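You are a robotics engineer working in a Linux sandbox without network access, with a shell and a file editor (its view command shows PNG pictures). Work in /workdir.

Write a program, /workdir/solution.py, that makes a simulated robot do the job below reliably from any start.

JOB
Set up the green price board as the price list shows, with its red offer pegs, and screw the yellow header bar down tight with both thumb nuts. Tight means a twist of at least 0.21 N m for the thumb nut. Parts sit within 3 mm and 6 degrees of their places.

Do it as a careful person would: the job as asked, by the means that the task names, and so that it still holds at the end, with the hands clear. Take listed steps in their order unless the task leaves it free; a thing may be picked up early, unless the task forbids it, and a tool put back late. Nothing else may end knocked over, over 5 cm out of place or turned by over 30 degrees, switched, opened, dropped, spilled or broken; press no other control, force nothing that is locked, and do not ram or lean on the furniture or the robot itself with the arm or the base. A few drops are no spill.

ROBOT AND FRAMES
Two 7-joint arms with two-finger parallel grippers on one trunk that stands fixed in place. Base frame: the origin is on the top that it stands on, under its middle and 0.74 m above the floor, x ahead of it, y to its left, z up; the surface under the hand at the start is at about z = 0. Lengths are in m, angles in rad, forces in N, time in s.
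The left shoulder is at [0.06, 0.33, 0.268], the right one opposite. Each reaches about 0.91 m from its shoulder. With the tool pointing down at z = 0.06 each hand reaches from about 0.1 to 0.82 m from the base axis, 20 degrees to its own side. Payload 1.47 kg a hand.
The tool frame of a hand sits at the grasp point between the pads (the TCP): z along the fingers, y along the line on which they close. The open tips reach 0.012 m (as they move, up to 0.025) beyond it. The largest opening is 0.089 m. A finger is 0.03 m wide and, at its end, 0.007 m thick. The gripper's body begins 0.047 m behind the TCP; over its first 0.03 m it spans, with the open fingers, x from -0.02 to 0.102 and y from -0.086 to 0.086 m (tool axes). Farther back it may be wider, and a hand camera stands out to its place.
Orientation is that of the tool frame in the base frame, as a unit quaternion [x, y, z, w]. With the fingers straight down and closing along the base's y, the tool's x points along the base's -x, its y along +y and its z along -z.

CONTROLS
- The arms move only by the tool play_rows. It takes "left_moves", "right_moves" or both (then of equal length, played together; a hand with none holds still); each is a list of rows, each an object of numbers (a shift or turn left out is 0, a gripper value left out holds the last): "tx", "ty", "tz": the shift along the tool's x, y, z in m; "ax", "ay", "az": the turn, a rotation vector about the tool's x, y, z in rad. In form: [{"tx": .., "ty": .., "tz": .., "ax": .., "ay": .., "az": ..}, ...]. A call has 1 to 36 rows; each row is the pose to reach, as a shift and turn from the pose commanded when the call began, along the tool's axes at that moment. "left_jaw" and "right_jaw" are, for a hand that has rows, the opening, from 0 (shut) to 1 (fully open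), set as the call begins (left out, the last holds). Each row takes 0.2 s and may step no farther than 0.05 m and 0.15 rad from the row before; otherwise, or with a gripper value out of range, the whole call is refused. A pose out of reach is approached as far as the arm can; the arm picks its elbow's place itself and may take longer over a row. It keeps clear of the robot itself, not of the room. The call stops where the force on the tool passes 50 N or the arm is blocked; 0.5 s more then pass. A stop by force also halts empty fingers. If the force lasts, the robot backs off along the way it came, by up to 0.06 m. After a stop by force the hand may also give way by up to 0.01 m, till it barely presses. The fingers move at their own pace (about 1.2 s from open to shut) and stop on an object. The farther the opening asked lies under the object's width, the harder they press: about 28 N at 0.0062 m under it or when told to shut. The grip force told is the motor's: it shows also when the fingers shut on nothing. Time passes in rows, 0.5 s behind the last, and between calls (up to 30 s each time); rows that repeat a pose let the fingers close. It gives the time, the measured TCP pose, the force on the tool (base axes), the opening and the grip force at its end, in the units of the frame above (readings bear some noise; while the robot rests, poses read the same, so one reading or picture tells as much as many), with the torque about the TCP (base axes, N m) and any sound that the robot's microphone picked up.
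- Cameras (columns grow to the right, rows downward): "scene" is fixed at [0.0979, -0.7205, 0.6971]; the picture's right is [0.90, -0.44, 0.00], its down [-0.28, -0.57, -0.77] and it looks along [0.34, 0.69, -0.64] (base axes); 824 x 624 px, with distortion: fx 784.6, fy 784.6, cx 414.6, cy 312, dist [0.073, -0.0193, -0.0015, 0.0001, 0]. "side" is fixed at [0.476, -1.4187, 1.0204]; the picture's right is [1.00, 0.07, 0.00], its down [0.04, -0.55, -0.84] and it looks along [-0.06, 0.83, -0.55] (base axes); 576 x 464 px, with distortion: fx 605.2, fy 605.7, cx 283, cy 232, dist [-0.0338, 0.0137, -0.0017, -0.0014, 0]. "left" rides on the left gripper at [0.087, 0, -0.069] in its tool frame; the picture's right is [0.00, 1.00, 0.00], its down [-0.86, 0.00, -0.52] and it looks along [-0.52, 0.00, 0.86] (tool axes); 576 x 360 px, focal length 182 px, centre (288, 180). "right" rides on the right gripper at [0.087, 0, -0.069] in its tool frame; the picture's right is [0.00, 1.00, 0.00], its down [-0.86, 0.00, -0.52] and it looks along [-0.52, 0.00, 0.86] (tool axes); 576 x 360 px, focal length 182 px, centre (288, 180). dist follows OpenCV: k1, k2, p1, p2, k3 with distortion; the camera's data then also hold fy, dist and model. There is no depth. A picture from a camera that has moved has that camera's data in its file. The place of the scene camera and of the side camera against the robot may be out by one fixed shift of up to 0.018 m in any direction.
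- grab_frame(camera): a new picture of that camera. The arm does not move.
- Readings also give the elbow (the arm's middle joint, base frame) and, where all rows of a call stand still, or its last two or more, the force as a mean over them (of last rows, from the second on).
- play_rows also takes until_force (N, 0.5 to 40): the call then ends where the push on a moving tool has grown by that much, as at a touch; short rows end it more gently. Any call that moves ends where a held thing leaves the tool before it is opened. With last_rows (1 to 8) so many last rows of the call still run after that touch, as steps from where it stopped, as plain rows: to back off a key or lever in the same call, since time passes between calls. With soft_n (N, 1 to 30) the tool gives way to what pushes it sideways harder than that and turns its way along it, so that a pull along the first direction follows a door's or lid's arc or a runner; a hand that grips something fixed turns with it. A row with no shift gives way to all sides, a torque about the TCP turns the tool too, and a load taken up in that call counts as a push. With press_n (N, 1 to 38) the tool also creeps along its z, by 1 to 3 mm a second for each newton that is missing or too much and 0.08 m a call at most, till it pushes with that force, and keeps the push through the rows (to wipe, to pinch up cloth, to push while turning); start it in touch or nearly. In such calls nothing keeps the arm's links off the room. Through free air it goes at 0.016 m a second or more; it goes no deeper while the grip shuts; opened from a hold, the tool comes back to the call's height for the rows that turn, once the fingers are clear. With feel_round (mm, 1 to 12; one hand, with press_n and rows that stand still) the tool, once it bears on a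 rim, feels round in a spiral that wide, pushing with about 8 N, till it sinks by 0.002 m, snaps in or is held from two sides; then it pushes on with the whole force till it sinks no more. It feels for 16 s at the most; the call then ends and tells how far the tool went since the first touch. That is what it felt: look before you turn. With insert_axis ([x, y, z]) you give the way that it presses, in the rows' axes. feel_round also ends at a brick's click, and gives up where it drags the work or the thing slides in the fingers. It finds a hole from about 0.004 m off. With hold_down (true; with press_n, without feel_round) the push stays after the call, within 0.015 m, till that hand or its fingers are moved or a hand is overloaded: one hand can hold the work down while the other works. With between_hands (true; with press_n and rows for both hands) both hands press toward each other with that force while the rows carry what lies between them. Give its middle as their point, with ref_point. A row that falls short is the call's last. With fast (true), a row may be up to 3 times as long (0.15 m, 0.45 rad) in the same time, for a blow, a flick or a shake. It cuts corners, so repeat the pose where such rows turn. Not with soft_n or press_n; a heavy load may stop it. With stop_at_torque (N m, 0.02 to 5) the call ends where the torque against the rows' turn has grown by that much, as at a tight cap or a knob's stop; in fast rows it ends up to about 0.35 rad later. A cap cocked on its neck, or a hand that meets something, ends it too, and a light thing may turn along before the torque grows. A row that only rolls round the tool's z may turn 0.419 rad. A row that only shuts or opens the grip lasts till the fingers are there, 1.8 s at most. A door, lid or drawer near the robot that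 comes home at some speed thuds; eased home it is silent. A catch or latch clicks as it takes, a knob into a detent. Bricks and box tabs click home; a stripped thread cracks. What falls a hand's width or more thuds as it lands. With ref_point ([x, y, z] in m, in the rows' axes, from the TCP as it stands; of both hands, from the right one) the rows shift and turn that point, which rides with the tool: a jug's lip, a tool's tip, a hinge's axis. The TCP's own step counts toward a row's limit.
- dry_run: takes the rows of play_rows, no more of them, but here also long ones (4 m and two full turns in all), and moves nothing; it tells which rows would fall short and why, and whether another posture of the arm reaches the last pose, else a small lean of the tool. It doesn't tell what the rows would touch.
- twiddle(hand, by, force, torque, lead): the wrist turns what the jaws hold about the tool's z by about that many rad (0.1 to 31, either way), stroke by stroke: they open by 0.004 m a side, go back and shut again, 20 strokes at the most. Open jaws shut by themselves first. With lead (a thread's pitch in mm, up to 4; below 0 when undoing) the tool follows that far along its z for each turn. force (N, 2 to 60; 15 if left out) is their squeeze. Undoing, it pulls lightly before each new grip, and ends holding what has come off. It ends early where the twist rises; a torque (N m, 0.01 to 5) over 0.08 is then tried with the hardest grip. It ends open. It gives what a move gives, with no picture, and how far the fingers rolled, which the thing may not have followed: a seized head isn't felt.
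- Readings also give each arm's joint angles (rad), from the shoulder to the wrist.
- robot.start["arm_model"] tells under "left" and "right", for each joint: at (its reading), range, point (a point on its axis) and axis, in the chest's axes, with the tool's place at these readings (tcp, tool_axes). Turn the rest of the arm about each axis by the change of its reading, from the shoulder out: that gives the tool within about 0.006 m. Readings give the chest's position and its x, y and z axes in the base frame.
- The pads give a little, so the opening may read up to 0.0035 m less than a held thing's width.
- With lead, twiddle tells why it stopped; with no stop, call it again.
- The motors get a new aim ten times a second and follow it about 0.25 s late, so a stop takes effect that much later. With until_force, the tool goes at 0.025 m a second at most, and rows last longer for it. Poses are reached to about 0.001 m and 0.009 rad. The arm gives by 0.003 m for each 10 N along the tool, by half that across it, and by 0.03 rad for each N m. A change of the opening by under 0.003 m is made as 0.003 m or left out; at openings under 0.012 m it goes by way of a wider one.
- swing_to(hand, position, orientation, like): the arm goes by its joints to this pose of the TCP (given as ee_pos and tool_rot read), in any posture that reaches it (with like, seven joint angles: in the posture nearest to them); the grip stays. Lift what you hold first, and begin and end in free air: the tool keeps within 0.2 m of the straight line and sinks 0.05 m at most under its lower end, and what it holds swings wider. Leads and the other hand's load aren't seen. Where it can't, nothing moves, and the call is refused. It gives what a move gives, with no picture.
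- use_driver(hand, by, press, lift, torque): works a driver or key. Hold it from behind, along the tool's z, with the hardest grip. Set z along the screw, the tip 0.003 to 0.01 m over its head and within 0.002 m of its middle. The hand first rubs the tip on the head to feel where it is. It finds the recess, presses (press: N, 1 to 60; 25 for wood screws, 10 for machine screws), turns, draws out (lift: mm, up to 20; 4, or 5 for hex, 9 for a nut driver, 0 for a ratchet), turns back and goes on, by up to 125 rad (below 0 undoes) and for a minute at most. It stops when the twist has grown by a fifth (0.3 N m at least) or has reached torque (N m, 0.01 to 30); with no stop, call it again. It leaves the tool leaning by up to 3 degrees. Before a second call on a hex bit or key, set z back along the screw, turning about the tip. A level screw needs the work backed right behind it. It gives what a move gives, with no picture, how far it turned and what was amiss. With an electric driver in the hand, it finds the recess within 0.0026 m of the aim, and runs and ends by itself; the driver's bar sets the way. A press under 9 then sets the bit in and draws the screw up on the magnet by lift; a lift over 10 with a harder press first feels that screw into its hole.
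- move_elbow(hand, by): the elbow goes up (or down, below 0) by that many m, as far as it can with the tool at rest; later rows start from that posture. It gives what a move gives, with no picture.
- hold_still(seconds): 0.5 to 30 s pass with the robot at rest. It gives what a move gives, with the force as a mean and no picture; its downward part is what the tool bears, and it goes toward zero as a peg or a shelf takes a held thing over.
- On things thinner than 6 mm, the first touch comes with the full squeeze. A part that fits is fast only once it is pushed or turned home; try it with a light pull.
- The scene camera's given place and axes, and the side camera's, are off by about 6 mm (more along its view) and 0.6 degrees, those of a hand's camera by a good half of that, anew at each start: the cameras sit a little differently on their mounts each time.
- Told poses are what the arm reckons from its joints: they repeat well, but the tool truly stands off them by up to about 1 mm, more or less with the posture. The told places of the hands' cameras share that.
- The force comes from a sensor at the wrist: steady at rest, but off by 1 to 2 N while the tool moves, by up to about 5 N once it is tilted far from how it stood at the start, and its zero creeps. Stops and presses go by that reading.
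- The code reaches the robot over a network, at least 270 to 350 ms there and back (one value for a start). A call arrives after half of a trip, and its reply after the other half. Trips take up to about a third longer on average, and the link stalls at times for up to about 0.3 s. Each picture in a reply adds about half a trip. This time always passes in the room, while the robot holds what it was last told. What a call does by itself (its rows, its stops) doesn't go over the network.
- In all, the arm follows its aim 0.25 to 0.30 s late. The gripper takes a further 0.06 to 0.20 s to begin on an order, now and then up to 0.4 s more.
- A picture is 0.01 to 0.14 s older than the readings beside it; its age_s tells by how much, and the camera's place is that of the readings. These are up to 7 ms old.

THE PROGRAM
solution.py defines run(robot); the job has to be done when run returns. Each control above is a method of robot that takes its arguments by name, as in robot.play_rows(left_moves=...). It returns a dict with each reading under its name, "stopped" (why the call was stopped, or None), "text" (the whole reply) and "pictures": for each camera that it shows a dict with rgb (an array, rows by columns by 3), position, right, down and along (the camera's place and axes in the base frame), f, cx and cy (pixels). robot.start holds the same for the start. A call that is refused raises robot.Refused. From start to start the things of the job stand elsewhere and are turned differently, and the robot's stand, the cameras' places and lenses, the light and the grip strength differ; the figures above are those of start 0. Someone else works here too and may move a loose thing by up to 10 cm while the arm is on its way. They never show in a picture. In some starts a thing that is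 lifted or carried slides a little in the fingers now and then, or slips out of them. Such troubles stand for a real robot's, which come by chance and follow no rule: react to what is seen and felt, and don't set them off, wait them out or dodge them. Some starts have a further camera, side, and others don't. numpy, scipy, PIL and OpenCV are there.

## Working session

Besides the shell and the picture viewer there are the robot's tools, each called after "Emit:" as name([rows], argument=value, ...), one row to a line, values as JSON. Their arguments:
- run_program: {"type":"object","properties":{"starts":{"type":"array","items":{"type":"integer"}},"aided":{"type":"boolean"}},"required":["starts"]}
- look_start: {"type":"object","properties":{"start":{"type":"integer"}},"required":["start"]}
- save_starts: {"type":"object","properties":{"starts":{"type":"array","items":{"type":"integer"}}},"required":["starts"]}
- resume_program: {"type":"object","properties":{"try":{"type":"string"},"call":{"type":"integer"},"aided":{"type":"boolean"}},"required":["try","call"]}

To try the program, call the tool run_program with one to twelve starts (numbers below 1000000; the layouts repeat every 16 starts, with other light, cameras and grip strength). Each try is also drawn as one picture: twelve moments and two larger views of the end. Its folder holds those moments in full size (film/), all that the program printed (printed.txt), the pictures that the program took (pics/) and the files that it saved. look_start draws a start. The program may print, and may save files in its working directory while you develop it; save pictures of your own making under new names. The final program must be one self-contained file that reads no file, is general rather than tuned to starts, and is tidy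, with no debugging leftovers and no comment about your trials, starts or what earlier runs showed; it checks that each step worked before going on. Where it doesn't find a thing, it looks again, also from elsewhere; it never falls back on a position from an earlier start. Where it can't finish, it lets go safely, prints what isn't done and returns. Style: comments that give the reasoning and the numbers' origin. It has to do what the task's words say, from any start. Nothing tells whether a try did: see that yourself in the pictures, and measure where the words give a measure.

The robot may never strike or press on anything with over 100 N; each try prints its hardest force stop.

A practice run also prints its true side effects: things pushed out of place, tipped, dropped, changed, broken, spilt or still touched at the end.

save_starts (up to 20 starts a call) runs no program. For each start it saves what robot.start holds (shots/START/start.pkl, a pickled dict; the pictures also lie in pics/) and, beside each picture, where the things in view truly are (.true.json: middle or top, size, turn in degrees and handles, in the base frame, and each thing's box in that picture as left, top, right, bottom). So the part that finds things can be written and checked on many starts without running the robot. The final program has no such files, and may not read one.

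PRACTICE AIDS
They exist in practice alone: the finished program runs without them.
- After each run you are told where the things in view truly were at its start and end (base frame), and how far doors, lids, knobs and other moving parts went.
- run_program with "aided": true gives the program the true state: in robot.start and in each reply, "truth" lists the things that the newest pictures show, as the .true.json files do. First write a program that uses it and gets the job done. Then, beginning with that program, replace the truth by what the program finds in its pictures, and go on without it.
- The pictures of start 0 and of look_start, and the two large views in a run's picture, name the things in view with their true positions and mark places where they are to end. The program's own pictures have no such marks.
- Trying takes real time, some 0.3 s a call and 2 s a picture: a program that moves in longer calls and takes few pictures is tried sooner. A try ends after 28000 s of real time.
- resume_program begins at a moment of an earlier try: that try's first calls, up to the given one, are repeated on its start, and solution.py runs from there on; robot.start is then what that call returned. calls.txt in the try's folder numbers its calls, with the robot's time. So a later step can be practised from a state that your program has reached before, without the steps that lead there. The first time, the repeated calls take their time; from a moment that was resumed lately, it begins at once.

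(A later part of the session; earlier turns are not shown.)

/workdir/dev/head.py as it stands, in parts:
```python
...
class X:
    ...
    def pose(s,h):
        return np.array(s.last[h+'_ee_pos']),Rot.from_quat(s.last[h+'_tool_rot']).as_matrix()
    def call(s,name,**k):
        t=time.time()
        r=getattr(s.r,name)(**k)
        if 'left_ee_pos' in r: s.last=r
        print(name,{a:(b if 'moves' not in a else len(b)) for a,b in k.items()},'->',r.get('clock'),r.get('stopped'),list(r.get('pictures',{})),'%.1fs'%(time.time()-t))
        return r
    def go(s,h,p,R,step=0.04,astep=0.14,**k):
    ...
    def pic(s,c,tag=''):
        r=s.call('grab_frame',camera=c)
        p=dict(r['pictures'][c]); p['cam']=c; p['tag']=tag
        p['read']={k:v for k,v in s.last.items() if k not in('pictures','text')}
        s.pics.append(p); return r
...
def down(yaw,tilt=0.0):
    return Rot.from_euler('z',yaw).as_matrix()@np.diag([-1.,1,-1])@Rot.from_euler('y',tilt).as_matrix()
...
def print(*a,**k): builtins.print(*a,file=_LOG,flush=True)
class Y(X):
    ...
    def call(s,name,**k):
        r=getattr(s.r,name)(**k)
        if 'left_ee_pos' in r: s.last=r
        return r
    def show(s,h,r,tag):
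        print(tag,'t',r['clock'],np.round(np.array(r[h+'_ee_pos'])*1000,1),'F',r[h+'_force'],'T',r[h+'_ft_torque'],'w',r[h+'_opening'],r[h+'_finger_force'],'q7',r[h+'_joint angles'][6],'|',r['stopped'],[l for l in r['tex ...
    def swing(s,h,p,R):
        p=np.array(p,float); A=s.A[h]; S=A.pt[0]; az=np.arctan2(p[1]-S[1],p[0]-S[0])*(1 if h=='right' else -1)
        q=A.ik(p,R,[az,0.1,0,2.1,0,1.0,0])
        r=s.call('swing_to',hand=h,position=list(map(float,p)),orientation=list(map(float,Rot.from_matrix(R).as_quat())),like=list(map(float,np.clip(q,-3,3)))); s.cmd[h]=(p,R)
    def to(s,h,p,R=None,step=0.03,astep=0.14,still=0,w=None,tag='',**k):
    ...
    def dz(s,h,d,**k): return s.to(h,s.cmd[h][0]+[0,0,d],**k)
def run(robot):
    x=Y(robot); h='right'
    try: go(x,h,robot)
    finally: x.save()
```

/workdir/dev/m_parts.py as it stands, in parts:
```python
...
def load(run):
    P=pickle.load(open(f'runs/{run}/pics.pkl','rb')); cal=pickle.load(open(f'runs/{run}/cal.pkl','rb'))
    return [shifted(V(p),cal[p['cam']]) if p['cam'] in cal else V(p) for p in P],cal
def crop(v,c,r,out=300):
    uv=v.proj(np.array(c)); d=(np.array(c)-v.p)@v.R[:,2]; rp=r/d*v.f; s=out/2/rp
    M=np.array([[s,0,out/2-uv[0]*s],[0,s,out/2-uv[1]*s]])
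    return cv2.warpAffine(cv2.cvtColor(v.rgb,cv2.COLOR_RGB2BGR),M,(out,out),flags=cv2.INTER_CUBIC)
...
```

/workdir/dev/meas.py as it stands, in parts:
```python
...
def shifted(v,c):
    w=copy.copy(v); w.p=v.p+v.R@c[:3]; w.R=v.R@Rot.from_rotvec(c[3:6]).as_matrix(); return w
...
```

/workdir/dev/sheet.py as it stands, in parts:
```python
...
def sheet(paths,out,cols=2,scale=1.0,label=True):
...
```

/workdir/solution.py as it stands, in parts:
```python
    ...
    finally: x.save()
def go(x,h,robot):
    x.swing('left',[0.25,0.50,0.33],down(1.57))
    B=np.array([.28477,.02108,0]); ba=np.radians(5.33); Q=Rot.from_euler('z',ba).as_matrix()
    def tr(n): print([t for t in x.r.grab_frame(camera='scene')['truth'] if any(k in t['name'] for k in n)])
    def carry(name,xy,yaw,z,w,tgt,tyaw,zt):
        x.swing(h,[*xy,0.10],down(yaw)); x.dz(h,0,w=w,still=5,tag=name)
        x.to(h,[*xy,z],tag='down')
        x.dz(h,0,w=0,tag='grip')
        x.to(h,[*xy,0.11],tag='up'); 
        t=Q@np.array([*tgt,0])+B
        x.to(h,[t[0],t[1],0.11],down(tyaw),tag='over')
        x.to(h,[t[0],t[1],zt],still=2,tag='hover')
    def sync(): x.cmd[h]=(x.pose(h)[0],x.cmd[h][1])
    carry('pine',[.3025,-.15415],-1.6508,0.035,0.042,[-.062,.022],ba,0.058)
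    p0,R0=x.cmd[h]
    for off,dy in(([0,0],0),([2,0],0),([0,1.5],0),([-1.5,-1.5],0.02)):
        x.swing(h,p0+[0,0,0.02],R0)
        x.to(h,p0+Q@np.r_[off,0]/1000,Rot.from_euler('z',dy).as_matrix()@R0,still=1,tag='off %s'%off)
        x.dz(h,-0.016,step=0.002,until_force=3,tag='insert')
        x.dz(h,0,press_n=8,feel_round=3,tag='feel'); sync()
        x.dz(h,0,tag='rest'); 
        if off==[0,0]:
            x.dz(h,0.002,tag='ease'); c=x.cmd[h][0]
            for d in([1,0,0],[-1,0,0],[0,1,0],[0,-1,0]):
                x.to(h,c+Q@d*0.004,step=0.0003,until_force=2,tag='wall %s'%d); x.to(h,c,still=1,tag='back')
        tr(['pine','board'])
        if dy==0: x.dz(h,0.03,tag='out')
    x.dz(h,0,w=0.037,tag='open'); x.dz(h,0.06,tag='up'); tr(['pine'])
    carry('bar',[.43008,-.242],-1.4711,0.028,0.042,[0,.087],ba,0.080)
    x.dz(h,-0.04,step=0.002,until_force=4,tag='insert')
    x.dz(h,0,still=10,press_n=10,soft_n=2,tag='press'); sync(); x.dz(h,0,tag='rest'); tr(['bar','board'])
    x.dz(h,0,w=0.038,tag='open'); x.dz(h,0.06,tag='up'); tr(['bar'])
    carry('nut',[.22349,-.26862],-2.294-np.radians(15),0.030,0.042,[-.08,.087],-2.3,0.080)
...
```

```bash
cd /workdir; sed -e 's/the commanded pose now lies.*got//' runs/009_start8/log.txt | cut -c1-420
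```

```text
pine t 8.4 [ 302.2 -154.3  100.1] F [-0.7, 0.0, -0.1] T [0.0, -0.11, 0.01] w 0.0416 0.1 q7 -0.862 | None []
down t 10.0 [ 302.1 -154.1   34.6] F [-0.3, -0.3, 0.2] T [0.05, -0.06, 0.01] w 0.0416 0.1 q7 -0.862 | None []
grip t 11.7 [ 302.4 -154.1   34.7] F [-0.4, -0.4, 0.6] T [0.05, -0.06, 0.0] w 0.03 27.5 q7 -0.862 | None []
up t 13.1 [ 302.  -154.5  110.4] F [-0.2, 0.3, -0.2] T [-0.04, -0.03, 0.0] w 0.03 28.1 q7 -0.864 | None []
over t 16.6 [221.   37.7 110.2] F [-0.4, 0.0, -0.2] T [0.0, -0.06, 0.0] w 0.03 28.5 q7 -2.086 | None []
hover t 18.3 [221.3  36.9  57.9] F [-0.4, -0.1, -0.4] T [0.01, -0.05, 0.01] w 0.03 27.3 q7 -2.065 | None []
off [0, 0] t 20.8 [220.9  36.9  57.6] F [0.0, -0.5, -0.3] T [0.07, 0.0, 0.01] w 0.03 27.9 q7 -2.063 | None []
insert t 22.7 [222.2  37.6  51.2] F [2.6, -0.4, -0.6] T [0.05, -0.1, 0.04] w 0.03 28.3 q7 -2.056 | stopped in row 6 (right hand): the force on the tool changed by as much as was asked; "]
feel t 40.4 [221.6  34.4  45.7] F [0.5, 6.4, 6.1] T [0.14, -0.03, 0.25] w 0.03 28.0 q7 -2.073 | None ['the right tool went since the first touch: [-0.0006, -0.0034, 0.0]']
rest t 41.5 [221.5  34.4  45.6] F [-0.3, 5.6, 8.4] T [0.11, -0.08, 0.24] w 0.03 28.1 q7 -2.073 | None []
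ease t 42.6 [221.4  33.9  45.7] F [0.5, 7.4, 3.5] T [0.21, -0.07, 0.19] w 0.03 28.2 q7 -2.089 | None []
wall [1, 0, 0] t 44.9 [221.2  34.   45.8] F [0.1, 0.3, 0.7] T [0.04, -0.05, 0.03] w 0.03 27.6 q7 -2.091 | stopped in row 7 (right hand): the force on the tool changed by as much as was asked; "]
back t 46.1 [221.4  33.8  48. ] F [0.1, 0.3, -0.5] T [0.02, 0.0, 0.0] w 0.03 28.3 q7 -2.093 | None []
wall [-1, 0, 0] t 48.3 [221.3  33.8  48.1] F [0.8, 0.1, -0.3] T [0.01, -0.03, 0.0] w 0.03 28.4 q7 -2.093 | stopped in row 6 (right hand): the force on the tool changed by as much as was asked; "]
back t 49.5 [221.3  34.6  47.6] F [0.8, -1.5, -0.1] T [-0.02, -0.02, 0.05] w 0.03 27.9 q7 -2.091 | None []
wall [0, 1, 0] t 51.8 [221.3  34.7  47.5] F [-0.1, -0.7, -0.1] T [-0.06, -0.03, 0.04] w 0.03 28.2 q7 -2.089 | stopped in row 7 (right hand): the force on the tool changed by as much as was asked; "]
back t 53.1 [221.3  34.7  47.4] F [-0.1, -0.2, 0.0] T [-0.04, -0.01, 0.01] w 0.03 28.2 q7 -2.089 | None []
wall [0, -1, 0] t 55.1 [222.   34.   47.4] F [-0.9, 0.7, 0.2] T [-0.02, -0.03, 0.03] w 0.03 27.8 q7 -2.094 | stopped in row 6 (right hand): the force on the tool changed by as much as was asked; "]
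back t 56.4 [222.   34.   47.4] F [-0.5, 0.6, -0.1] T [-0.02, -0.03, 0.02] w 0.03 28.4 q7 -2.093 | None []
[{'name': 'price board', 'centre': [0.285, 0.019, 0.023], 'size': [0.2, 0.218, 0.045], 'yaw': 6.0, 'tilt': 0, 'foot_top_z': [0.0, 0.045]}, {'name': 'pine name block', 'centre': [0.221, 0.034, 0.029], 'size': [0.056, 0.03, 0.032], 'yaw': 6.0, 'tilt': 1, 'foot_top_z': [0.012, 0.045]}]
out t 58.0 [221.5  33.3  77.3] F [-0.5, -0.3, -0.4] T [0.05, -0.08, 0.0] w 0.03 28.1 q7 -2.108 | None []
off [2, 0] t 60.6 [222.7  36.8  57.8] F [-0.4, 0.1, 0.1] T [-0.02, -0.07, 0.0] w 0.03 27.7 q7 -2.061 | None []
insert t 62.4 [222.6  37.6  53. ] F [0.0, 0.1, 0.4] T [-0.01, -0.01, 0.0] w 0.03 28.0 q7 -2.058 | stopped in row 5 (right hand): the force on the tool changed by as much as was asked; "]
feel t 70.0 [220.9  35.2  45.7] F [-0.1, -0.7, 0.8] T [0.07, 0.01, 0.01] w 0.03 28.0 q7 -2.061 | stopped in row 1 (right hand): it sank and bears again, or is held from two sides; the commanded pose is now the measured one ['the right tool went since the first touch: [-0.0023, -0.0035, -0.0069]', 'stopped in row 1 (right hand): it sank and bears again, or is held from two sides; the commanded pose is now the measured
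rest t 71.0 [221.   35.3  45.7] F [-0.5, -0.8, 0.4] T [0.08, -0.02, 0.02] w 0.03 27.4 q7 -2.061 | None []
[{'name': 'price board', 'centre': [0.285, 0.019, 0.023], 'size': [0.2, 0.218, 0.045], 'yaw': 6.0, 'tilt': 0, 'foot_top_z': [0.0, 0.045]}, {'name': 'pine name block', 'centre': [0.221, 0.035, 0.027], 'size': [0.056, 0.03, 0.032], 'yaw': 6.0, 'tilt': 0, 'foot_top_z': [0.011, 0.043]}]
out t 72.7 [220.6  35.7  75.7] F [-0.2, -0.2, -0.1] T [0.04, -0.03, 0.0] w 0.03 28.2 q7 -2.084 | None []
off [0, 1.5] t 75.2 [221.2  38.5  57.6] F [-0.1, -0.3, 0.4] T [0.03, -0.01, 0.01] w 0.03 27.7 q7 -2.053 | None []
insert t 77.0 [221.   38.6  52.8] F [0.1, 0.1, 0.6] T [0.01, 0.02, 0.0] w 0.03 27.9 q7 -2.047 | stopped in row 5 (right hand): the force on the tool changed by as much as was asked; "]
feel t 83.4 [221.2  35.   45.9] F [-0.7, 0.2, 1.0] T [0.02, -0.09, 0.01] w 0.03 28.3 q7 -2.063 | stopped in row 1 (right hand): it sank and bears again, or is held from two sides; the commanded pose is now the measured one ['the right tool went since the first touch: [0.0001, -0.0044, -0.0069]', 'stopped in row 1 (right hand): it sank and bears again, or is held from two sides; the commanded pose is now the measured 
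rest t 84.5 [221.3  35.1  45.9] F [-0.7, -0.2, 0.4] T [0.0, -0.1, 0.0] w 0.03 27.9 q7 -2.061 | None []
[{'name': 'price board', 'centre': [0.284, 0.019, 0.023], 'size': [0.2, 0.218, 0.045], 'yaw': 6.0, 'tilt': 0, 'foot_top_z': [0.0, 0.045]}, {'name': 'pine name block', 'centre': [0.221, 0.035, 0.027], 'size': [0.056, 0.03, 0.032], 'yaw': 6.0, 'tilt': 0, 'foot_top_z': [0.011, 0.043]}]
out t 86.1 [221.4  34.6  75.2] F [-0.1, -0.5, -0.1] T [0.08, -0.01, 0.0] w 0.03 28.0 q7 -2.089 | None []
off [-1.5, -1.5] t 88.7 [219.6  35.   57.9] F [0.0, -0.5, -0.4] T [0.07, 0.0, 0.01] w 0.03 27.4 q7 -2.063 | None []
insert t 90.6 [220.1  35.6  51.5] F [0.1, -0.1, 0.6] T [-0.04, -0.03, -0.01] w 0.03 28.2 q7 -2.056 | stopped in row 5 (right hand): the force on the tool changed by as much as was asked; "]
feel t 108.5 [218.7  32.2  45.4] F [0.7, -0.3, 10.2] T [-0.08, -0.13, 0.13] w 0.03 28.1 q7 -2.044 | None ['the right tool went since the first touch: [-0.0018, -0.0031, -0.0002]']
rest t 109.5 [218.7  32.2  45.4] F [0.8, -0.3, 10.2] T [-0.07, -0.11, 0.11] w 0.03 27.8 q7 -2.044 | None []
[{'name': 'price board', 'centre': [0.282, 0.017, 0.023], 'size': [0.2, 0.218, 0.045], 'yaw': 6.0, 'tilt': 0, 'foot_top_z': [0.0, 0.045]}, {'name': 'pine name block', 'centre': [0.218, 0.032, 0.027], 'size': [0.056, 0.03, 0.032], 'yaw': 5.0, 'tilt': 0, 'foot_top_z': [0.011, 0.043]}]
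open t 112.0 [218.6  32.2  45.5] F [-0.3, -0.3, 0.6] T [0.06, -0.04, 0.0] w 0.0368 0.0 q7 -2.042 | None []
up t 113.3 [216.6  29.3 101.2] F [-0.5, -0.1, 0.5] T [0.01, -0.06, 0.0] w 0.0368 0.0 q7 -2.108 | None []
[{'name': 'pine name block', 'centre': [0.218, 0.033, 0.027], 'size': [0.056, 0.03, 0.032], 'yaw': 5.0, 'tilt': 0, 'foot_top_z': [0.011, 0.043]}]
bar t 118.0 [ 429.8 -241.8  100. ] F [-0.1, 0.3, 0.0] T [-0.04, -0.01, 0.01] w 0.042 0.0 q7 -1.422 | None []
down t 119.5 [ 430.1 -241.9   27.9] F [0.3, 0.0, 0.7] T [0.01, 0.03, 0.01] w 0.042 0.1 q7 -1.461 | None []
grip t 121.2 [ 429.3 -242.    27.8] F [-0.4, -0.3, 1.0] T [-0.11, -0.06, -0.01] w 0.03 27.9 q7 -1.463 | None []
up t 122.7 [ 430.1 -242.1  110.5] F [0.2, 0.1, -0.6] T [-0.01, 0.01, -0.01] w 0.03 28.0 q7 -1.421 | None []
over t 126.2 [277. 108. 110.] F [0.1, -0.2, -0.7] T [0.03, 0.02, 0.0] w 0.03 28.0 q7 -2.051 | None []
hover t 127.7 [277.1 107.9  79.8] F [0.1, -0.1, -0.5] T [0.01, 0.02, 0.0] w 0.03 27.9 q7 -2.028 | None []
insert t 129.8 [277.2 108.3  72.8] F [-0.3, -0.2, 0.5] T [0.05, -0.08, 0.01] w 0.03 27.4 q7 -2.019 | stopped in row 6 (right hand): the force on the tool changed by as much as was asked; "]
press t 132.9 [277.8 109.2  72.8] F [0.1, -0.8, 9.2] T [-0.03, -0.16, -0.12] w 0.03 28.3 q7 -2.014 | None []
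rest t 134.0 [277.8 109.3  72.8] F [0.4, -0.7, 9.2] T [-0.03, -0.12, -0.1] w 0.03 27.8 q7 -2.016 | None []
[{'name': 'price board', 'centre': [0.283, 0.017, 0.023], 'size': [0.2, 0.218, 0.045], 'yaw': 6.0, 'tilt': 0, 'foot_top_z': [0.0, 0.045]}, {'name': 'header bar', 'centre': [0.278, 0.109, 0.051], 'size': [0.196, 0.03, 0.012], 'yaw': 5.0, 'tilt': 0, 'foot_top_z': [0.045, 0.057]}]
open t 136.4 [277.8 109.2  72.7] F [0.1, -0.2, -0.1] T [0.02, 0.02, 0.0] w 0.038 0.1 q7 -2.016 | None []
up t 137.7 [276.8 107.5 126.8] F [-0.2, -0.1, 0.2] T [0.01, -0.03, 0.02] w 0.038 0.0 q7 -2.061 | None []
[{'name': 'header bar', 'centre': [0.275, 0.123, 0.033], 'size': [0.196, 0.03, 0.012], 'yaw': 6.0, 'tilt': 90, 'foot_top_z': [0.018, 0.048]}]
nut t 145.9 [ 223.4 -269.    99.9] F [-0.5, 0.2, 0.1] T [-0.04, -0.06, 0.0] w 0.042 0.1 q7 1.993 | None []
down t 147.8 [ 223.5 -268.6   29.6] F [-0.2, 0.0, 0.3] T [-0.01, -0.02, 0.0] w 0.042 0.1 q7 2.409 | None []
grip t 149.5 [ 223.5 -268.7   29.7] F [-0.4, -0.2, 0.7] T [0.01, -0.02, 0.0] w 0.0272 27.7 q7 2.409 | None []
up t 151.0 [ 223.2 -268.4  109.7] F [0.0, -0.2, -0.6] T [0.02, 0.0, 0.0] w 0.0272 27.8 q7 2.203 | None []
over t 154.5 [197.2 100.4 109.7] F [0.0, 0.2, -0.3] T [-0.01, 0.0, 0.01] w 0.0268 27.7 q7 2.834 | None []
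hover t 156.0 [197.4 100.   80.1] F [-0.2, -0.5, -0.4] T [0.07, -0.02, 0.01] w 0.0268 27.7 q7 2.801 | None []
turn t 157.5 [196.9 100.   80.2] F [-0.1, -0.1, -0.4] T [0.01, 0.0, 0.0] w 0.0268 27.8 q7 3.06 | None ["right hand out of reach, approached as far as the arm can: row 3 (row 3: the arm would meet the robot's body; short by 0.0 m and 0.087 rad)"]
turn t 158.5 [196.9 100.1  80.2] F [0.0, 0.0, -0.3] T [0.01, 0.0, 0.0] w 0.0268 28.0 q7 3.06 | None ["right hand out of reach, approached as far as the arm can: row 1 (row 1: the arm would meet the robot's body; short by 0.0 m and 0.122 rad)"]
insert t 159.9 [196.9 100.2  79.3] F [-0.3, -0.4, 0.8] T [0.01, 0.0, 0.01] w 0.0268 27.6 q7 3.058 | stopped in row 3 (right hand): the force on the tool changed by as much as was asked; "]
twiddle 1.0 t 175.9 [198.1 100.5  76.6] F [0.0, -0.3, 0.0] T [0.04, 0.0, 0.0] w 0.0 22.8 q7 2.07 | the grip shut on nothing ['fingers rolled: 0.0', 'strokes: 0', 'stopped: the grip shut on nothing']
[0.699, 0.715, 0.0, 0.0]
[{'name': 'price board', 'centre': [0.283, 0.017, 0.023], 'size': [0.2, 0.218, 0.045], 'yaw': 6.0, 'tilt': 0, 'foot_top_z': [0.0, 0.045]}]
twiddle 2.5 t 179.3 [198.1 100.5  76.6] F [-0.2, -0.3, -0.2] T [0.04, -0.03, 0.0] w 0.0 22.8 q7 2.07 | the jaws are shut, and hold nothing ['fingers rolled: 0.0', 'strokes: 0', 'stopped: the jaws are shut, and hold nothing']
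[0.699, 0.715, 0.0, 0.0]
[{'name': 'price board', 'centre': [0.283, 0.017, 0.023], 'size': [0.2, 0.218, 0.045], 'yaw': 6.0, 'tilt': 0, 'foot_top_z': [0.0, 0.045]}]
twiddle 6.283 t 182.8 [198.1 100.5  76.6] F [-0.3, -0.3, 0.0] T [0.04, -0.04, 0.0] w 0.0 22.4 q7 2.07 | the jaws are shut, and hold nothing ['fingers rolled: 0.0', 'strokes: 0', 'stopped: the jaws are shut, and hold nothing']
[0.699, 0.715, 0.0, 0.0]
[{'name': 'price board', 'centre': [0.283, 0.017, 0.023], 'size': [0.2, 0.218, 0.045], 'yaw': 6.0, 'tilt': 0, 'foot_top_z': [0.0, 0.045]}]
twiddle 6.283 t 186.2 [198.1 100.5  76.6] F [-0.2, -0.4, -0.1] T [0.06, -0.03, 0.0] w 0.0 22.6 q7 2.07 | the jaws are shut, and hold nothing ['fingers rolled: 0.0', 'strokes: 0', 'stopped: the jaws are shut, and hold nothing']
[0.699, 0.715, 0.0, 0.0]
[{'name': 'price board', 'centre': [0.283, 0.017, 0.023], 'size': [0.2, 0.218, 0.045], 'yaw': 6.0, 'tilt': 0, 'foot_top_z': [0.0, 0.045]}]
```

```bash
cd /workdir; python - <<'E'
head=open('dev/head.py').read().replace("x=Y(robot); h","x=Y(robot,pickle.load(open('/workdir/shots/8/start.pkl','rb'))); h")
body='''def go(x,h,robot):
    B=np.array([.28477,.02108,0]); ba=np.radians(5.33); Q=Rot.from_euler('z',ba).as_matrix()
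    def tr(n): print([t for t in x.r.grab_frame(camera='scene')['truth']+x.r.grab_frame(camera=h)['truth'] if any(k in t['name'] for k in n)])
    def carry(name,xy,yaw,z,w,tgt,tyaw,zt):
        x.swing(h,[*xy,0.10],down(yaw)); x.dz(h,0,w=w,still=5,tag=name)
        x.to(h,[*xy,z],tag='down')
        x.dz(h,0,w=0,tag='grip')
        x.to(h,[*xy,0.11],tag='up'); 
        t=Q@np.array([*tgt,0])+B
        x.swing(h,[t[0],t[1],0.12],down(tyaw))
        x.to(h,[t[0],t[1],zt],still=2,tag='hover')
    def sync(): x.cmd[h]=(x.pose(h)[0],x.cmd[h][1])
    x.dz(h,-0.02,step=0.002,until_force=12,tag='insert')
    x.dz(h,0,still=5,press_n=10,tag='press'); sync(); x.dz(h,0,tag='rest'); tr(['bar','board'])
    x.dz(h,0,w=0.038,tag='open'); x.dz(h,0.06,tag='up'); tr(['bar'])
    carry('nut',[.22349,-.26862],-2.294-np.radians(15),0.030,0.042,[-.08,.087],1.5,0.080)
    x.dz(h,-0.03,step=0.002,until_force=4,tag='insert'); x.pic(h,'nut in')
    def roll(a,**k):
        n=int(np.ceil(abs(a)/0.3)); rows=[{'az':a*(i+1)/n} for i in range(n)]
        r=x.call('play_rows',right_moves=rows,**k); x.show(h,r,'roll %s %s'%(a,k))
    for i in range(3): roll(1.0,press_n=3,stop_at_torque=0.15)
    x.pic(h,'nut in'); tr(['nut','board'])
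    for by in(1.0,2.5,6.283,31,31):
        r=x.call('twiddle',hand=h,by=by,lead=1.25,torque=0.3); x.show(h,r,'twiddle %s'%by); print(r[h+'_tool_rot']); x.pic(h,'tw'); tr(['nut','board'])
'''
open('solution.py','w').write(head+body)
E
```

```text
(no output)
```

Emit:
resume_program(try="runs/008_start8", call=57, aided=true)

```text
start 8: the program crashed; ended at 130 s after 15 calls; force stops 0; side effects: pb nut0 is still touched; picture: runs/010_start8/film.png
truly, at the start (base frame, m): price board middle [0.286, 0.022, 0.023], turned 5.0 degrees; pine name block middle [0.304, -0.154, 0.016], turned -95.0 degrees; number one block middle [0.349, 0.234, 0.016], turned -80.0 degrees; number two block middle [0.314, 0.354, 0.016], turned -58.0 degrees; number zero block middle [0.404, 0.174, 0.016], turned -98.0 degrees; offer peg middle [0.068, -0.082, 0.012], turned -153.0 degrees; softener name block middle [0.437, -0.063, 0.016], turned -84.0 degrees; number one block middle [0.296, 0.199, 0.016], turned -88.0 degrees; number seven block middle [0.13, 0.045, 0.016], turned -101.0 degrees; number five block middle [0.408, 0.262, 0.016], turned -100.0 degrees; drink mix name block middle [0.218, -0.165, 0.016], turned -56.0 degrees; number three block middle [0.22, 0.185, 0.016], turned -73.0 degrees; number four block middle [0.354, 0.18, 0.016], turned -94.0 degrees; number nine block middle [0.136, 0.131, 0.016], turned -73.0 degrees; offer peg middle [0.353, -0.217, 0.012], turned -98.0 degrees; header bar middle [0.432, -0.242, 0.006], turned -84.0 degrees
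truly, at the end (base frame, m): price board middle [0.286, 0.022, 0.023], turned 5.0 degrees; pine name block middle [0.218, 0.037, 0.031], turned 6.0 degrees; number one block middle [0.349, 0.234, 0.016], turned -80.0 degrees; number two block middle [0.314, 0.354, 0.016], turned -58.0 degrees; number zero block middle [0.404, 0.174, 0.016], turned -98.0 degrees; offer peg middle [0.068, -0.082, 0.012], turned -153.0 degrees; softener name block middle [0.437, -0.063, 0.016], turned -84.0 degrees; number one block middle [0.296, 0.199, 0.016], turned -88.0 degrees; number seven block middle [0.13, 0.045, 0.016], turned -101.0 degrees; number five block middle [0.408, 0.262, 0.016], turned -100.0 degrees; drink mix name block middle [0.218, -0.165, 0.016], turned -56.0 degrees; number three block middle [0.22, 0.185, 0.016], turned -73.0 degrees; number four block middle [0.354, 0.18, 0.016], turned -94.0 degrees; number nine block middle [0.136, 0.131, 0.016], turned -73.0 degrees; offer peg middle [0.376, -0.052, 0.023], turned -100.0 degrees; header bar middle [0.277, 0.108, 0.034], turned 5.0 degrees
Traceback (most recent call last):
  File "solution.py", line 90, in run
    try: go(x,h,robot)
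         ~~^^^^^^^^^^^
  File "solution.py", line 107, in go
    carry('nut',[.22349,-.26862],-2.294-np.radians(15),0.030,0.042,[-.08,.087],1.5,0.080)
    ~~~~~^^^^^^^^^^^^^^^^^^^^^^^^^^^^^^^^^^^^^^^^^^^^^^^^^^^^^^^^^^^^^^^^^^^^^^^^^^^^^^^^
  File "solution.py", line 101, in carry
    x.swing(h,[t[0],t[1],0.12],down(tyaw))
    ~~~~~~~^^^^^^^^^^^^^^^^^^^^^^^^^^^^^^^
  File "solution.py", line 77, in swing
    r=s.call('swing_to',hand=h,position=list(map(float,p)),orientation=list(map(float,Rot.from_matrix(R).as_quat())),like=list(map(float,np.clip(q,-3,3)))); s.cmd[h]=(p,R)
  File "solution.py", line 69, in call
    r=getattr(s.r,name)(**k)
Refused: it found no way there; nothing moved
```

```bash
cd /workdir; sed -e 's/the commanded pose now lies.*got//' runs/010_start8/log.txt | cut -c1-420
```

```text
insert t 108.6 [277.6 108.7  56. ] F [0.5, -0.1, 0.4] T [0.05, -0.1, -0.02] w 0.03 28.1 q7 -1.969 | stopped in row 5 (right hand): the force on the tool changed by as much as was asked; "]
press t 110.7 [277.6 108.6  56. ] F [-0.2, -2.2, 9.8] T [-0.03, 0.06, 0.03] w 0.03 28.0 q7 -1.97 | None []
rest t 111.8 [277.6 108.7  56. ] F [-0.3, -2.0, 9.8] T [-0.03, 0.03, 0.01] w 0.03 27.7 q7 -1.97 | None []
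[{'name': 'price board', 'centre': [0.286, 0.022, 0.023], 'size': [0.2, 0.218, 0.045], 'yaw': 5.0, 'tilt': 0, 'foot_top_z': [0.0, 0.045]}, {'name': 'header bar', 'centre': [0.277, 0.109, 0.034], 'size': [0.196, 0.03, 0.012], 'yaw': 5.0, 'tilt': 0, 'foot_top_z': [0.028, 0.04]}, {'name': 'price board', 'centre': [0.286, 0.022, 0.023], 'size': [0.2, 0.218, 0.045], 'yaw': 5.0, 'tilt': 0, 'foot_top_z': [0.0, 0.045]}, {'na
open t 114.7 [277.6 108.6  55.9] F [-0.2, 0.0, 0.5] T [0.0, -0.02, 0.0] w 0.038 0.1 q7 -1.967 | None []
up t 116.2 [276.6 107.5 110.3] F [-0.1, 0.1, -0.2] T [-0.03, 0.0, 0.01] w 0.038 0.1 q7 -2.019 | None []
[{'name': 'header bar', 'centre': [0.277, 0.108, 0.034], 'size': [0.196, 0.03, 0.012], 'yaw': 5.0, 'tilt': 0, 'foot_top_z': [0.028, 0.04]}, {'name': 'header bar', 'centre': [0.277, 0.108, 0.034], 'size': [0.196, 0.03, 0.012], 'yaw': 5.0, 'tilt': 0, 'foot_top_z': [0.028, 0.04]}]
nut t 124.9 [ 223.5 -269.   100.2] F [0.0, 0.2, 0.0] T [-0.03, 0.0, 0.01] w 0.042 0.1 q7 1.99 | None []
down t 126.7 [ 223.  -268.3   30.2] F [-0.2, 0.0, 0.4] T [0.01, -0.03, 0.01] w 0.042 0.1 q7 2.4 | None []
grip t 128.4 [ 223.2 -268.5   30.2] F [-0.3, -0.1, 0.6] T [0.03, -0.02, 0.01] w 0.0268 27.8 q7 2.4 | None []
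up t 129.9 [ 222.8 -268.1  110.2] F [-0.1, -0.3, -0.6] T [0.06, -0.02, 0.01] w 0.0268 27.7 q7 2.204 | None []
```

```bash
cd /workdir; ls runs/010_start8 runs/010_start8/film; python -c "
import sys; sys.path.insert(0,'dev')
import pickle,cv2
from m_parts import *
P=pickle.load(open('runs/008_start8/pics.pkl','rb'))
cal=pickle.load(open('runs/006_start8/cal.pkl','rb'))
vs=[shifted(V(p),cal[p['cam']]) for p in P]
b=rz(np.radians(5.3)); o=np.array([.2848,.0211,0])
ims=[crop(vs[0],b@[sx*.08,.087,.03]+o,.03,400) for sx in(-1,1)]
ims+=[crop(v,b@[-.08,.087,.03]+o,.03,400) for v in vs if v.raw['tag'] in('pine hover','pine in','bar hover','bar in','bar out','nut hover')]
sheet(ims,'view/a.png',4)
"; python -c "
import json;print(json.load(open('/workdir/start0/pics/000_scene.true.json')))" | cut -c1-1200
```

```text
runs/010_start8:
calls.txt
film
film.png
log.txt
pics
pics.pkl
printed.txt
solution.py

runs/010_start8/film:
00_0s.png
01_11s.png
02_24s.png
03_40s.png
04_53s.png
05_66s.png
06_78s.png
07_92s.png
08_106s.png
09_112s.png
10_123s.png
11_130s.pngTraceback (most recent call last):
  File "<string>", line 2, in <module>
    import json;print(json.load(open('/workdir/start0/pics/000_scene.true.json')))
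                                ~~~~^^^^^^^^^^^^^^^^^^^^^^^^^^^^^^^^^^^^^^^^^^^^
FileNotFoundError: [Errno 2] No such file or directory: '/workdir/start0/pics/000_scene.true.json'
```

View /workdir/view/a.png

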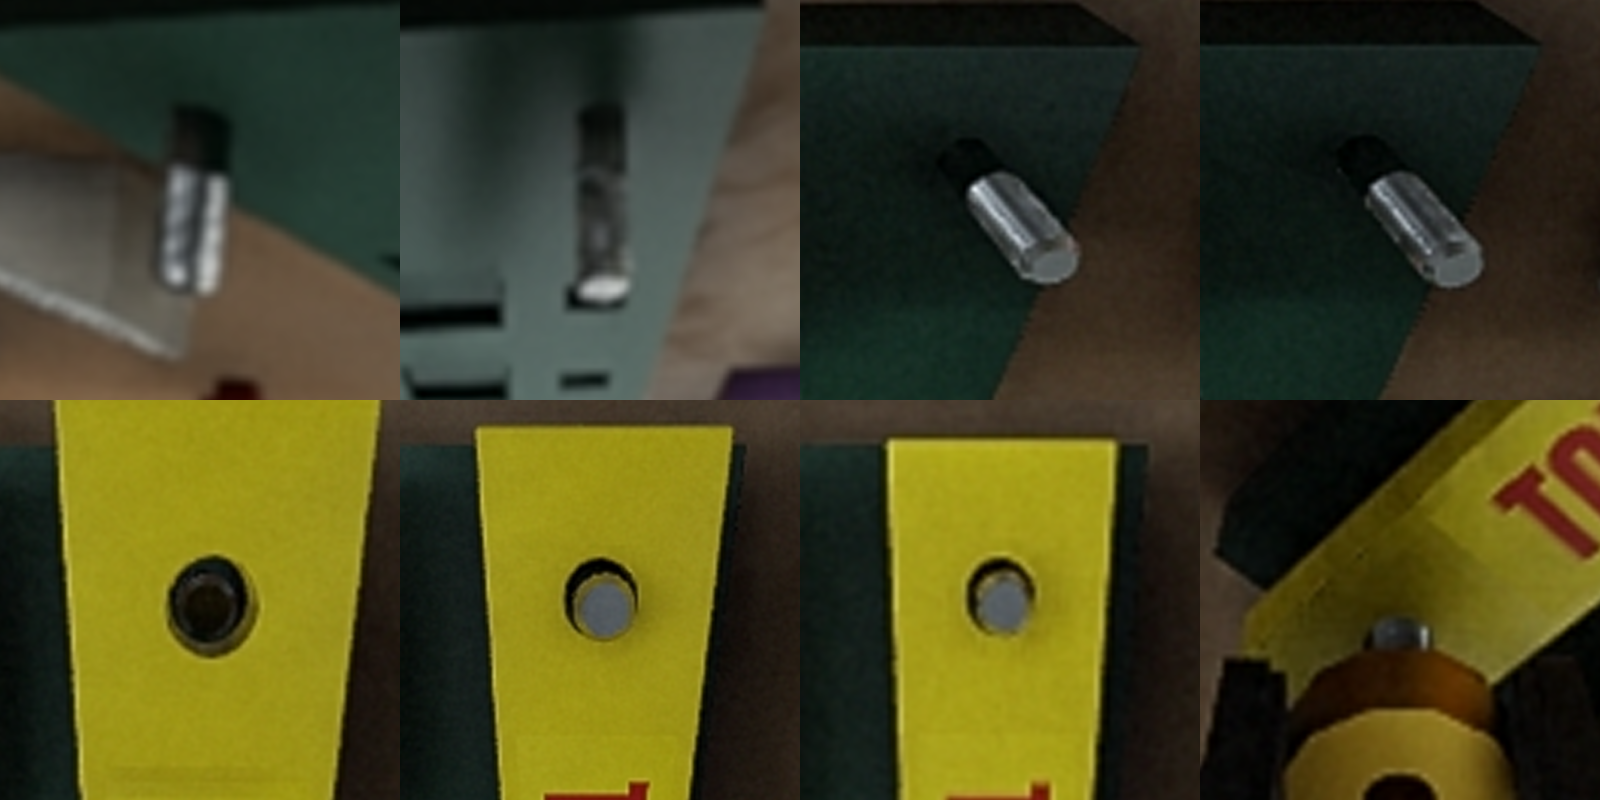

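View /workdir/runs/010_start8/film.png

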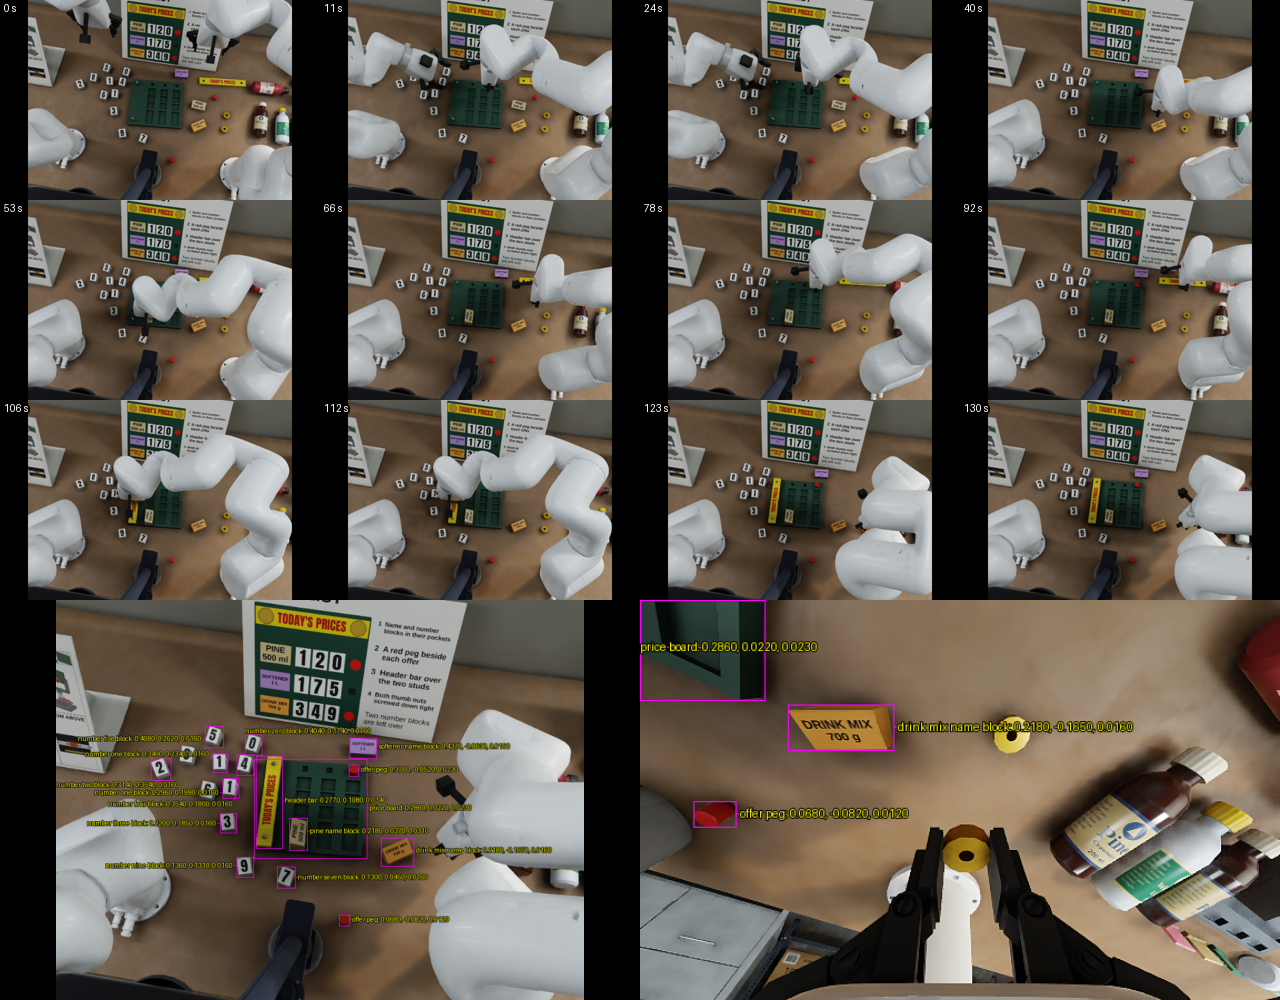

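```bash
cd /workdir; python - <<'E'
s=open('solution.py').read()
s=s.replace("""    x.dz(h,-0.02,step=0.002,until_force=12,tag='insert')
    x.dz(h,0,still=5,press_n=10,tag='press'); sync();""","""    x.dz(h,0,press_n=8,feel_round=2,tag='feel'); sync();""")
s=s.replace("-2.294-np.radians(15),0.030,0.042,[-.08,.087],1.5,","-2.294+np.radians(45),0.030,0.042,[-.08,.087],0.3,").replace("x.swing(h,[t[0],t[1],0.12],down(tyaw))","x.to(h,[t[0],t[1],0.11],down(tyaw),tag='over')")
open('solution.py','w').write(s)
E
```

```text
(no output)
```

Emit:
resume_program(try="runs/008_start8", call=57, aided=true)

```text
start 8: the program crashed; ended at 118 s after 9 calls; force stops 0; side effects: none; picture: runs/011_start8/film.png
truly, at the start (base frame, m): price board middle [0.286, 0.022, 0.023], turned 5.0 degrees; pine name block middle [0.304, -0.154, 0.016], turned -95.0 degrees; number one block middle [0.349, 0.234, 0.016], turned -80.0 degrees; number two block middle [0.314, 0.354, 0.016], turned -58.0 degrees; number zero block middle [0.404, 0.174, 0.016], turned -98.0 degrees; offer peg middle [0.068, -0.082, 0.012], turned -153.0 degrees; softener name block middle [0.437, -0.063, 0.016], turned -84.0 degrees; number one block middle [0.296, 0.199, 0.016], turned -88.0 degrees; number seven block middle [0.13, 0.045, 0.016], turned -101.0 degrees; number five block middle [0.408, 0.262, 0.016], turned -100.0 degrees; drink mix name block middle [0.218, -0.165, 0.016], turned -56.0 degrees; number three block middle [0.22, 0.185, 0.016], turned -73.0 degrees; number four block middle [0.354, 0.18, 0.016], turned -94.0 degrees; number nine block middle [0.136, 0.131, 0.016], turned -73.0 degrees; offer peg middle [0.353, -0.217, 0.012], turned -98.0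 degrees; header bar middle [0.432, -0.242, 0.006], turned -84.0 degrees
truly, at the end (base frame, m): price board middle [0.286, 0.021, 0.023], turned 5.0 degrees; pine name block middle [0.218, 0.037, 0.031], turned 6.0 degrees; number one block middle [0.349, 0.234, 0.016], turned -80.0 degrees; number two block middle [0.314, 0.354, 0.016], turned -58.0 degrees; number zero block middle [0.404, 0.174, 0.016], turned -98.0 degrees; offer peg middle [0.068, -0.082, 0.012], turned -153.0 degrees; softener name block middle [0.437, -0.063, 0.016], turned -84.0 degrees; number one block middle [0.296, 0.199, 0.016], turned -88.0 degrees; number seven block middle [0.13, 0.045, 0.016], turned -101.0 degrees; number five block middle [0.408, 0.262, 0.016], turned -100.0 degrees; drink mix name block middle [0.218, -0.165, 0.016], turned -56.0 degrees; number three block middle [0.22, 0.185, 0.016], turned -73.0 degrees; number four block middle [0.354, 0.18, 0.016], turned -94.0 degrees; number nine block middle [0.136, 0.131, 0.016], turned -73.0 degrees; offer peg middle [0.376, -0.052, 0.023], turned -100.0 degrees; header bar middle [0.279, 0.108, 0.024], turned 5.0 degrees
Traceback (most recent call last):
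  File "solution.py", line 90, in run
    try: go(x,h,robot)
         ~~^^^^^^^^^^^
  File "solution.py", line 106, in go
    carry('nut',[.22349,-.26862],-2.294+np.radians(45),0.030,0.042,[-.08,.087],0.3,0.080)
    ~~~~~^^^^^^^^^^^^^^^^^^^^^^^^^^^^^^^^^^^^^^^^^^^^^^^^^^^^^^^^^^^^^^^^^^^^^^^^^^^^^^^^
  File "solution.py", line 96, in carry
    x.swing(h,[*xy,0.10],down(yaw)); x.dz(h,0,w=w,still=5,tag=name)
    ~~~~~~~^^^^^^^^^^^^^^^^^^^^^^^^
  File "solution.py", line 77, in swing
    r=s.call('swing_to',hand=h,position=list(map(float,p)),orientation=list(map(float,Rot.from_matrix(R).as_quat())),like=list(map(float,np.clip(q,-3,3)))); s.cmd[h]=(p,R)
  File "solution.py", line 69, in call
    r=getattr(s.r,name)(**k)
Refused: it found no way there; nothing moved
```

```bash
cd /workdir; sed -e 's/the commanded pose now lies.*got//' runs/011_start8/log.txt | cut -c1-520
```

```text
feel t 111.3 [279.2 107.9  46.1] F [0.2, 0.1, 1.6] T [0.02, 0.07, 0.08] w 0.03 27.4 q7 -1.96 | stopped in row 1 (right hand): it sank and bears again, or is held from two sides; the commanded pose is now the measured one ['the right tool went since the first touch: [0.0016, -0.0002, -0.01]', 'stopped in row 1 (right hand): it sank and bears again, or is held from two sides; the commanded pose is now the measured one']
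rest t 112.4 [279.2 108.   46.1] F [-0.1, -0.3, 0.8] T [0.01, 0.02, 0.02] w 0.03 28.3 q7 -1.958 | None []
[{'name': 'price board', 'centre': [0.286, 0.021, 0.023], 'size': [0.2, 0.218, 0.045], 'yaw': 5.0, 'tilt': 0, 'foot_top_z': [0.0, 0.045]}, {'name': 'header bar', 'centre': [0.279, 0.108, 0.024], 'size': [0.196, 0.03, 0.012], 'yaw': 5.0, 'tilt': 0, 'foot_top_z': [0.018, 0.03]}, {'name': 'price board', 'centre': [0.286, 0.021, 0.023], 'size': [0.2, 0.218, 0.045], 'yaw': 5.0, 'tilt': 0, 'foot_top_z': [0.0, 0.045]}, {'name': 'header bar', 'centre': [0.279, 0.108, 0.024], 'size': [0.196, 0.03, 0.012], 'yaw': 5.0, 'tilt'
open t 114.9 [279.2 108.2  46.1] F [-0.2, 0.0, 0.3] T [0.01, -0.02, 0.01] w 0.038 0.1 q7 -1.96 | None []
up t 116.4 [279.2 107.7 105.8] F [0.1, -0.1, 0.2] T [0.0, 0.02, -0.01] w 0.038 0.1 q7 -2.018 | None []
[{'name': 'header bar', 'centre': [0.279, 0.108, 0.024], 'size': [0.196, 0.03, 0.012], 'yaw': 5.0, 'tilt': 0, 'foot_top_z': [0.018, 0.03]}, {'name': 'header bar', 'centre': [0.279, 0.108, 0.024], 'size': [0.196, 0.03, 0.012], 'yaw': 5.0, 'tilt': 0, 'foot_top_z': [0.018, 0.03]}]
```

```bash
cd /workdir; python - <<'E'
s=open('solution.py').read()
s=s.replace("x.swing(h,[*xy,0.10],down(yaw));","x.to(h,[*xy,0.10],down(yaw),tag='go');")
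open('solution.py','w').write(s)
E
```

```text
(no output)
```

Emit:
resume_program(try="runs/008_start8", call=57, aided=true)

```text
start 8: the program ran to its end; ended at 390 s after 43 calls; force stops 0; side effects: pb nut0 is still touched; picture: runs/012_start8/film.png
truly, at the start (base frame, m): price board middle [0.286, 0.022, 0.023], turned 5.0 degrees; pine name block middle [0.304, -0.154, 0.016], turned -95.0 degrees; number one block middle [0.349, 0.234, 0.016], turned -80.0 degrees; number two block middle [0.314, 0.354, 0.016], turned -58.0 degrees; number zero block middle [0.404, 0.174, 0.016], turned -98.0 degrees; offer peg middle [0.068, -0.082, 0.012], turned -153.0 degrees; softener name block middle [0.437, -0.063, 0.016], turned -84.0 degrees; number one block middle [0.296, 0.199, 0.016], turned -88.0 degrees; number seven block middle [0.13, 0.045, 0.016], turned -101.0 degrees; number five block middle [0.408, 0.262, 0.016], turned -100.0 degrees; drink mix name block middle [0.218, -0.165, 0.016], turned -56.0 degrees; number three block middle [0.22, 0.185, 0.016], turned -73.0 degrees; number four block middle [0.354, 0.18, 0.016], turned -94.0 degrees; number nine block middle [0.136, 0.131, 0.016], turned -73.0 degrees; offer peg middle [0.353, -0.217, 0.012], turned -98.0 degrees; header bar middle [0.432, -0.242, 0.006], turned -84.0 degrees
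truly, at the end (base frame, m): price board middle [0.287, 0.02, 0.023], turned 6.0 degrees; pine name block middle [0.218, 0.035, 0.031], turned 6.0 degrees; number one block middle [0.349, 0.234, 0.016], turned -80.0 degrees; number two block middle [0.314, 0.354, 0.016], turned -58.0 degrees; number zero block middle [0.404, 0.174, 0.016], turned -98.0 degrees; offer peg middle [0.068, -0.082, 0.012], turned -153.0 degrees; softener name block middle [0.437, -0.063, 0.016], turned -84.0 degrees; number one block middle [0.296, 0.199, 0.016], turned -88.0 degrees; number seven block middle [0.13, 0.045, 0.016], turned -101.0 degrees; number five block middle [0.408, 0.262, 0.016], turned -100.0 degrees; drink mix name block middle [0.218, -0.165, 0.016], turned -56.0 degrees; number three block middle [0.22, 0.185, 0.016], turned -73.0 degrees; number four block middle [0.354, 0.18, 0.016], turned -94.0 degrees; number nine block middle [0.136, 0.131, 0.016], turned -73.0 degrees; offer peg middle [0.377, -0.054, 0.023], turned -100.0 degrees; header bar middle [0.278, 0.106, 0.024], turned 5.0 degrees
```

```bash
cd /workdir; sed -e 's/the commanded pose now lies.*got//' runs/012_start8/log.txt | tail -n +7| cut -c1-420 | sed -e "s/'size.*//"
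```

```text
go t 121.7 [ 222.  -268.    98.4] F [-0.3, -0.3, 0.2] T [0.04, -0.03, 0.01] w 0.038 0.0 q7 -0.841 | None []
nut t 123.8 [ 222.4 -268.    98.7] F [-0.2, -0.1, 0.0] T [0.01, -0.02, 0.0] w 0.042 0.0 q7 -0.841 | None []
down t 125.3 [ 223.5 -267.7   31. ] F [-0.4, 0.3, 0.0] T [-0.04, -0.06, 0.01] w 0.042 0.1 q7 -0.483 | None []
grip t 127.0 [ 223.3 -267.8   30.9] F [-0.1, -0.1, 0.4] T [0.01, -0.03, 0.01] w 0.0268 28.1 q7 -0.48 | None []
up t 128.5 [ 223.5 -267.4  110.7] F [-0.3, 0.2, -0.6] T [-0.04, -0.04, 0.0] w 0.0268 28.0 q7 -0.393 | None []
over t 132.1 [198.4 100.9 111. ] F [-0.4, 0.1, -0.4] T [-0.01, -0.04, 0.0] w 0.0268 27.6 q7 -1.353 | None []
hover t 133.6 [198.6 100.6  81.5] F [-0.1, 0.1, -0.2] T [-0.02, -0.01, 0.01] w 0.0268 27.9 q7 -1.382 | None []
insert t 135.7 [200.1 101.   76. ] F [-0.2, 0.0, 0.3] T [0.02, -0.04, 0.01] w 0.0268 27.8 q7 -1.377 | stopped in row 6 (right hand): the force on the tool changed by as much as was asked; "]
roll 1.0 {'press_n': 3, 'stop_at_torque': 0.15} t 137.9 [200.3 101.3  76. ] F [0.2, 0.8, 3.0] T [-0.01, -0.04, 0.0] w 0.0268 28.3 q7 -0.414 | None []
roll 1.0 {'press_n': 3, 'stop_at_torque': 0.15} t 139.6 [199.6 101.3  72.4] F [-3.1, 1.7, -0.2] T [0.08, 0.04, 0.0] w 0.0268 28.0 q7 0.595 | None []
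roll 1.0 {'press_n': 3, 'stop_at_torque': 0.15} t 141.4 [199.7 100.   68.4] F [-4.3, 0.4, -1.2] T [0.03, -0.01, 0.03] w 0.0268 27.8 q7 1.604 | None []
[{'name': 'price board', 'centre': [0.287, 0.02, 0.023], 
twiddle 1.0 t 149.6 [200.8  99.4  68.7] F [-0.4, -0.4, 0.1] T [0.06, -0.05, 0.02] w 0.0412 0.1 q7 2.621 | None ['fingers rolled: 0.995', 'strokes: 1']
[0.96, -0.28, -0.003, -0.001]
[{'name': 'price board', 'centre': [0.287, 0.02, 0.023], 
twiddle 2.5 t 191.2 [199.8  99.4  68.8] F [-0.2, -0.3, 0.2] T [0.05, -0.02, 0.0] w 0.0416 0.1 q7 1.002 | None ['fingers rolled: 2.496', 'strokes: 5']
[0.862, 0.507, 0.002, -0.007]
[{'name': 'price board', 'centre': [0.287, 0.02, 0.023], 
twiddle 6.283 t 260.0 [200.3  96.1  69.8] F [-0.4, 0.1, 0.1] T [-0.01, -0.04, 0.0] w 0.042 0.0 q7 3.061 | None ['fingers rolled: 4.503', 'strokes: 10']
[0.86, -0.51, -0.007, -0.007]
[{'name': 'price board', 'centre': [0.287, 0.02, 0.023], 
twiddle 31 t 328.3 [197.6  97.9  71.6] F [-0.5, 0.0, 0.0] T [0.01, -0.09, 0.0] w 0.0424 0.0 q7 2.946 | None ['fingers rolled: 6.597', 'strokes: 9']
[0.884, -0.467, -0.011, -0.01]
[{'name': 'price board', 'centre': [0.287, 0.02, 0.023], 
twiddle 31 t 388.5 [197.   96.4  73.4] F [0.0, -0.9, 0.9] T [0.12, -0.02, 0.0] w 0.0 22.4 q7 3.061 | the grip shut on nothing ['fingers rolled: 5.253', 'strokes: 6', 'stopped: the grip shut on nothing']
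[0.845, -0.534, -0.014, -0.014]
[{'name': 'price board', 'centre': [0.287, 0.02, 0.023], 
```

```bash
cd /workdir; python -c "
import sys; sys.path.insert(0,'dev')
import pickle,cv2
from m_parts import *
P=pickle.load(open('runs/012_start8/pics.pkl','rb'))
ims=[cv2.resize(cv2.cvtColor(p['rgb'],cv2.COLOR_RGB2BGR)[150:290,220:360],None,fx=3,fy=3,interpolation=cv2.INTER_CUBIC) for p in P]
sheet(ims,'view/a.png',4)
"
```

```text
(no output)
```

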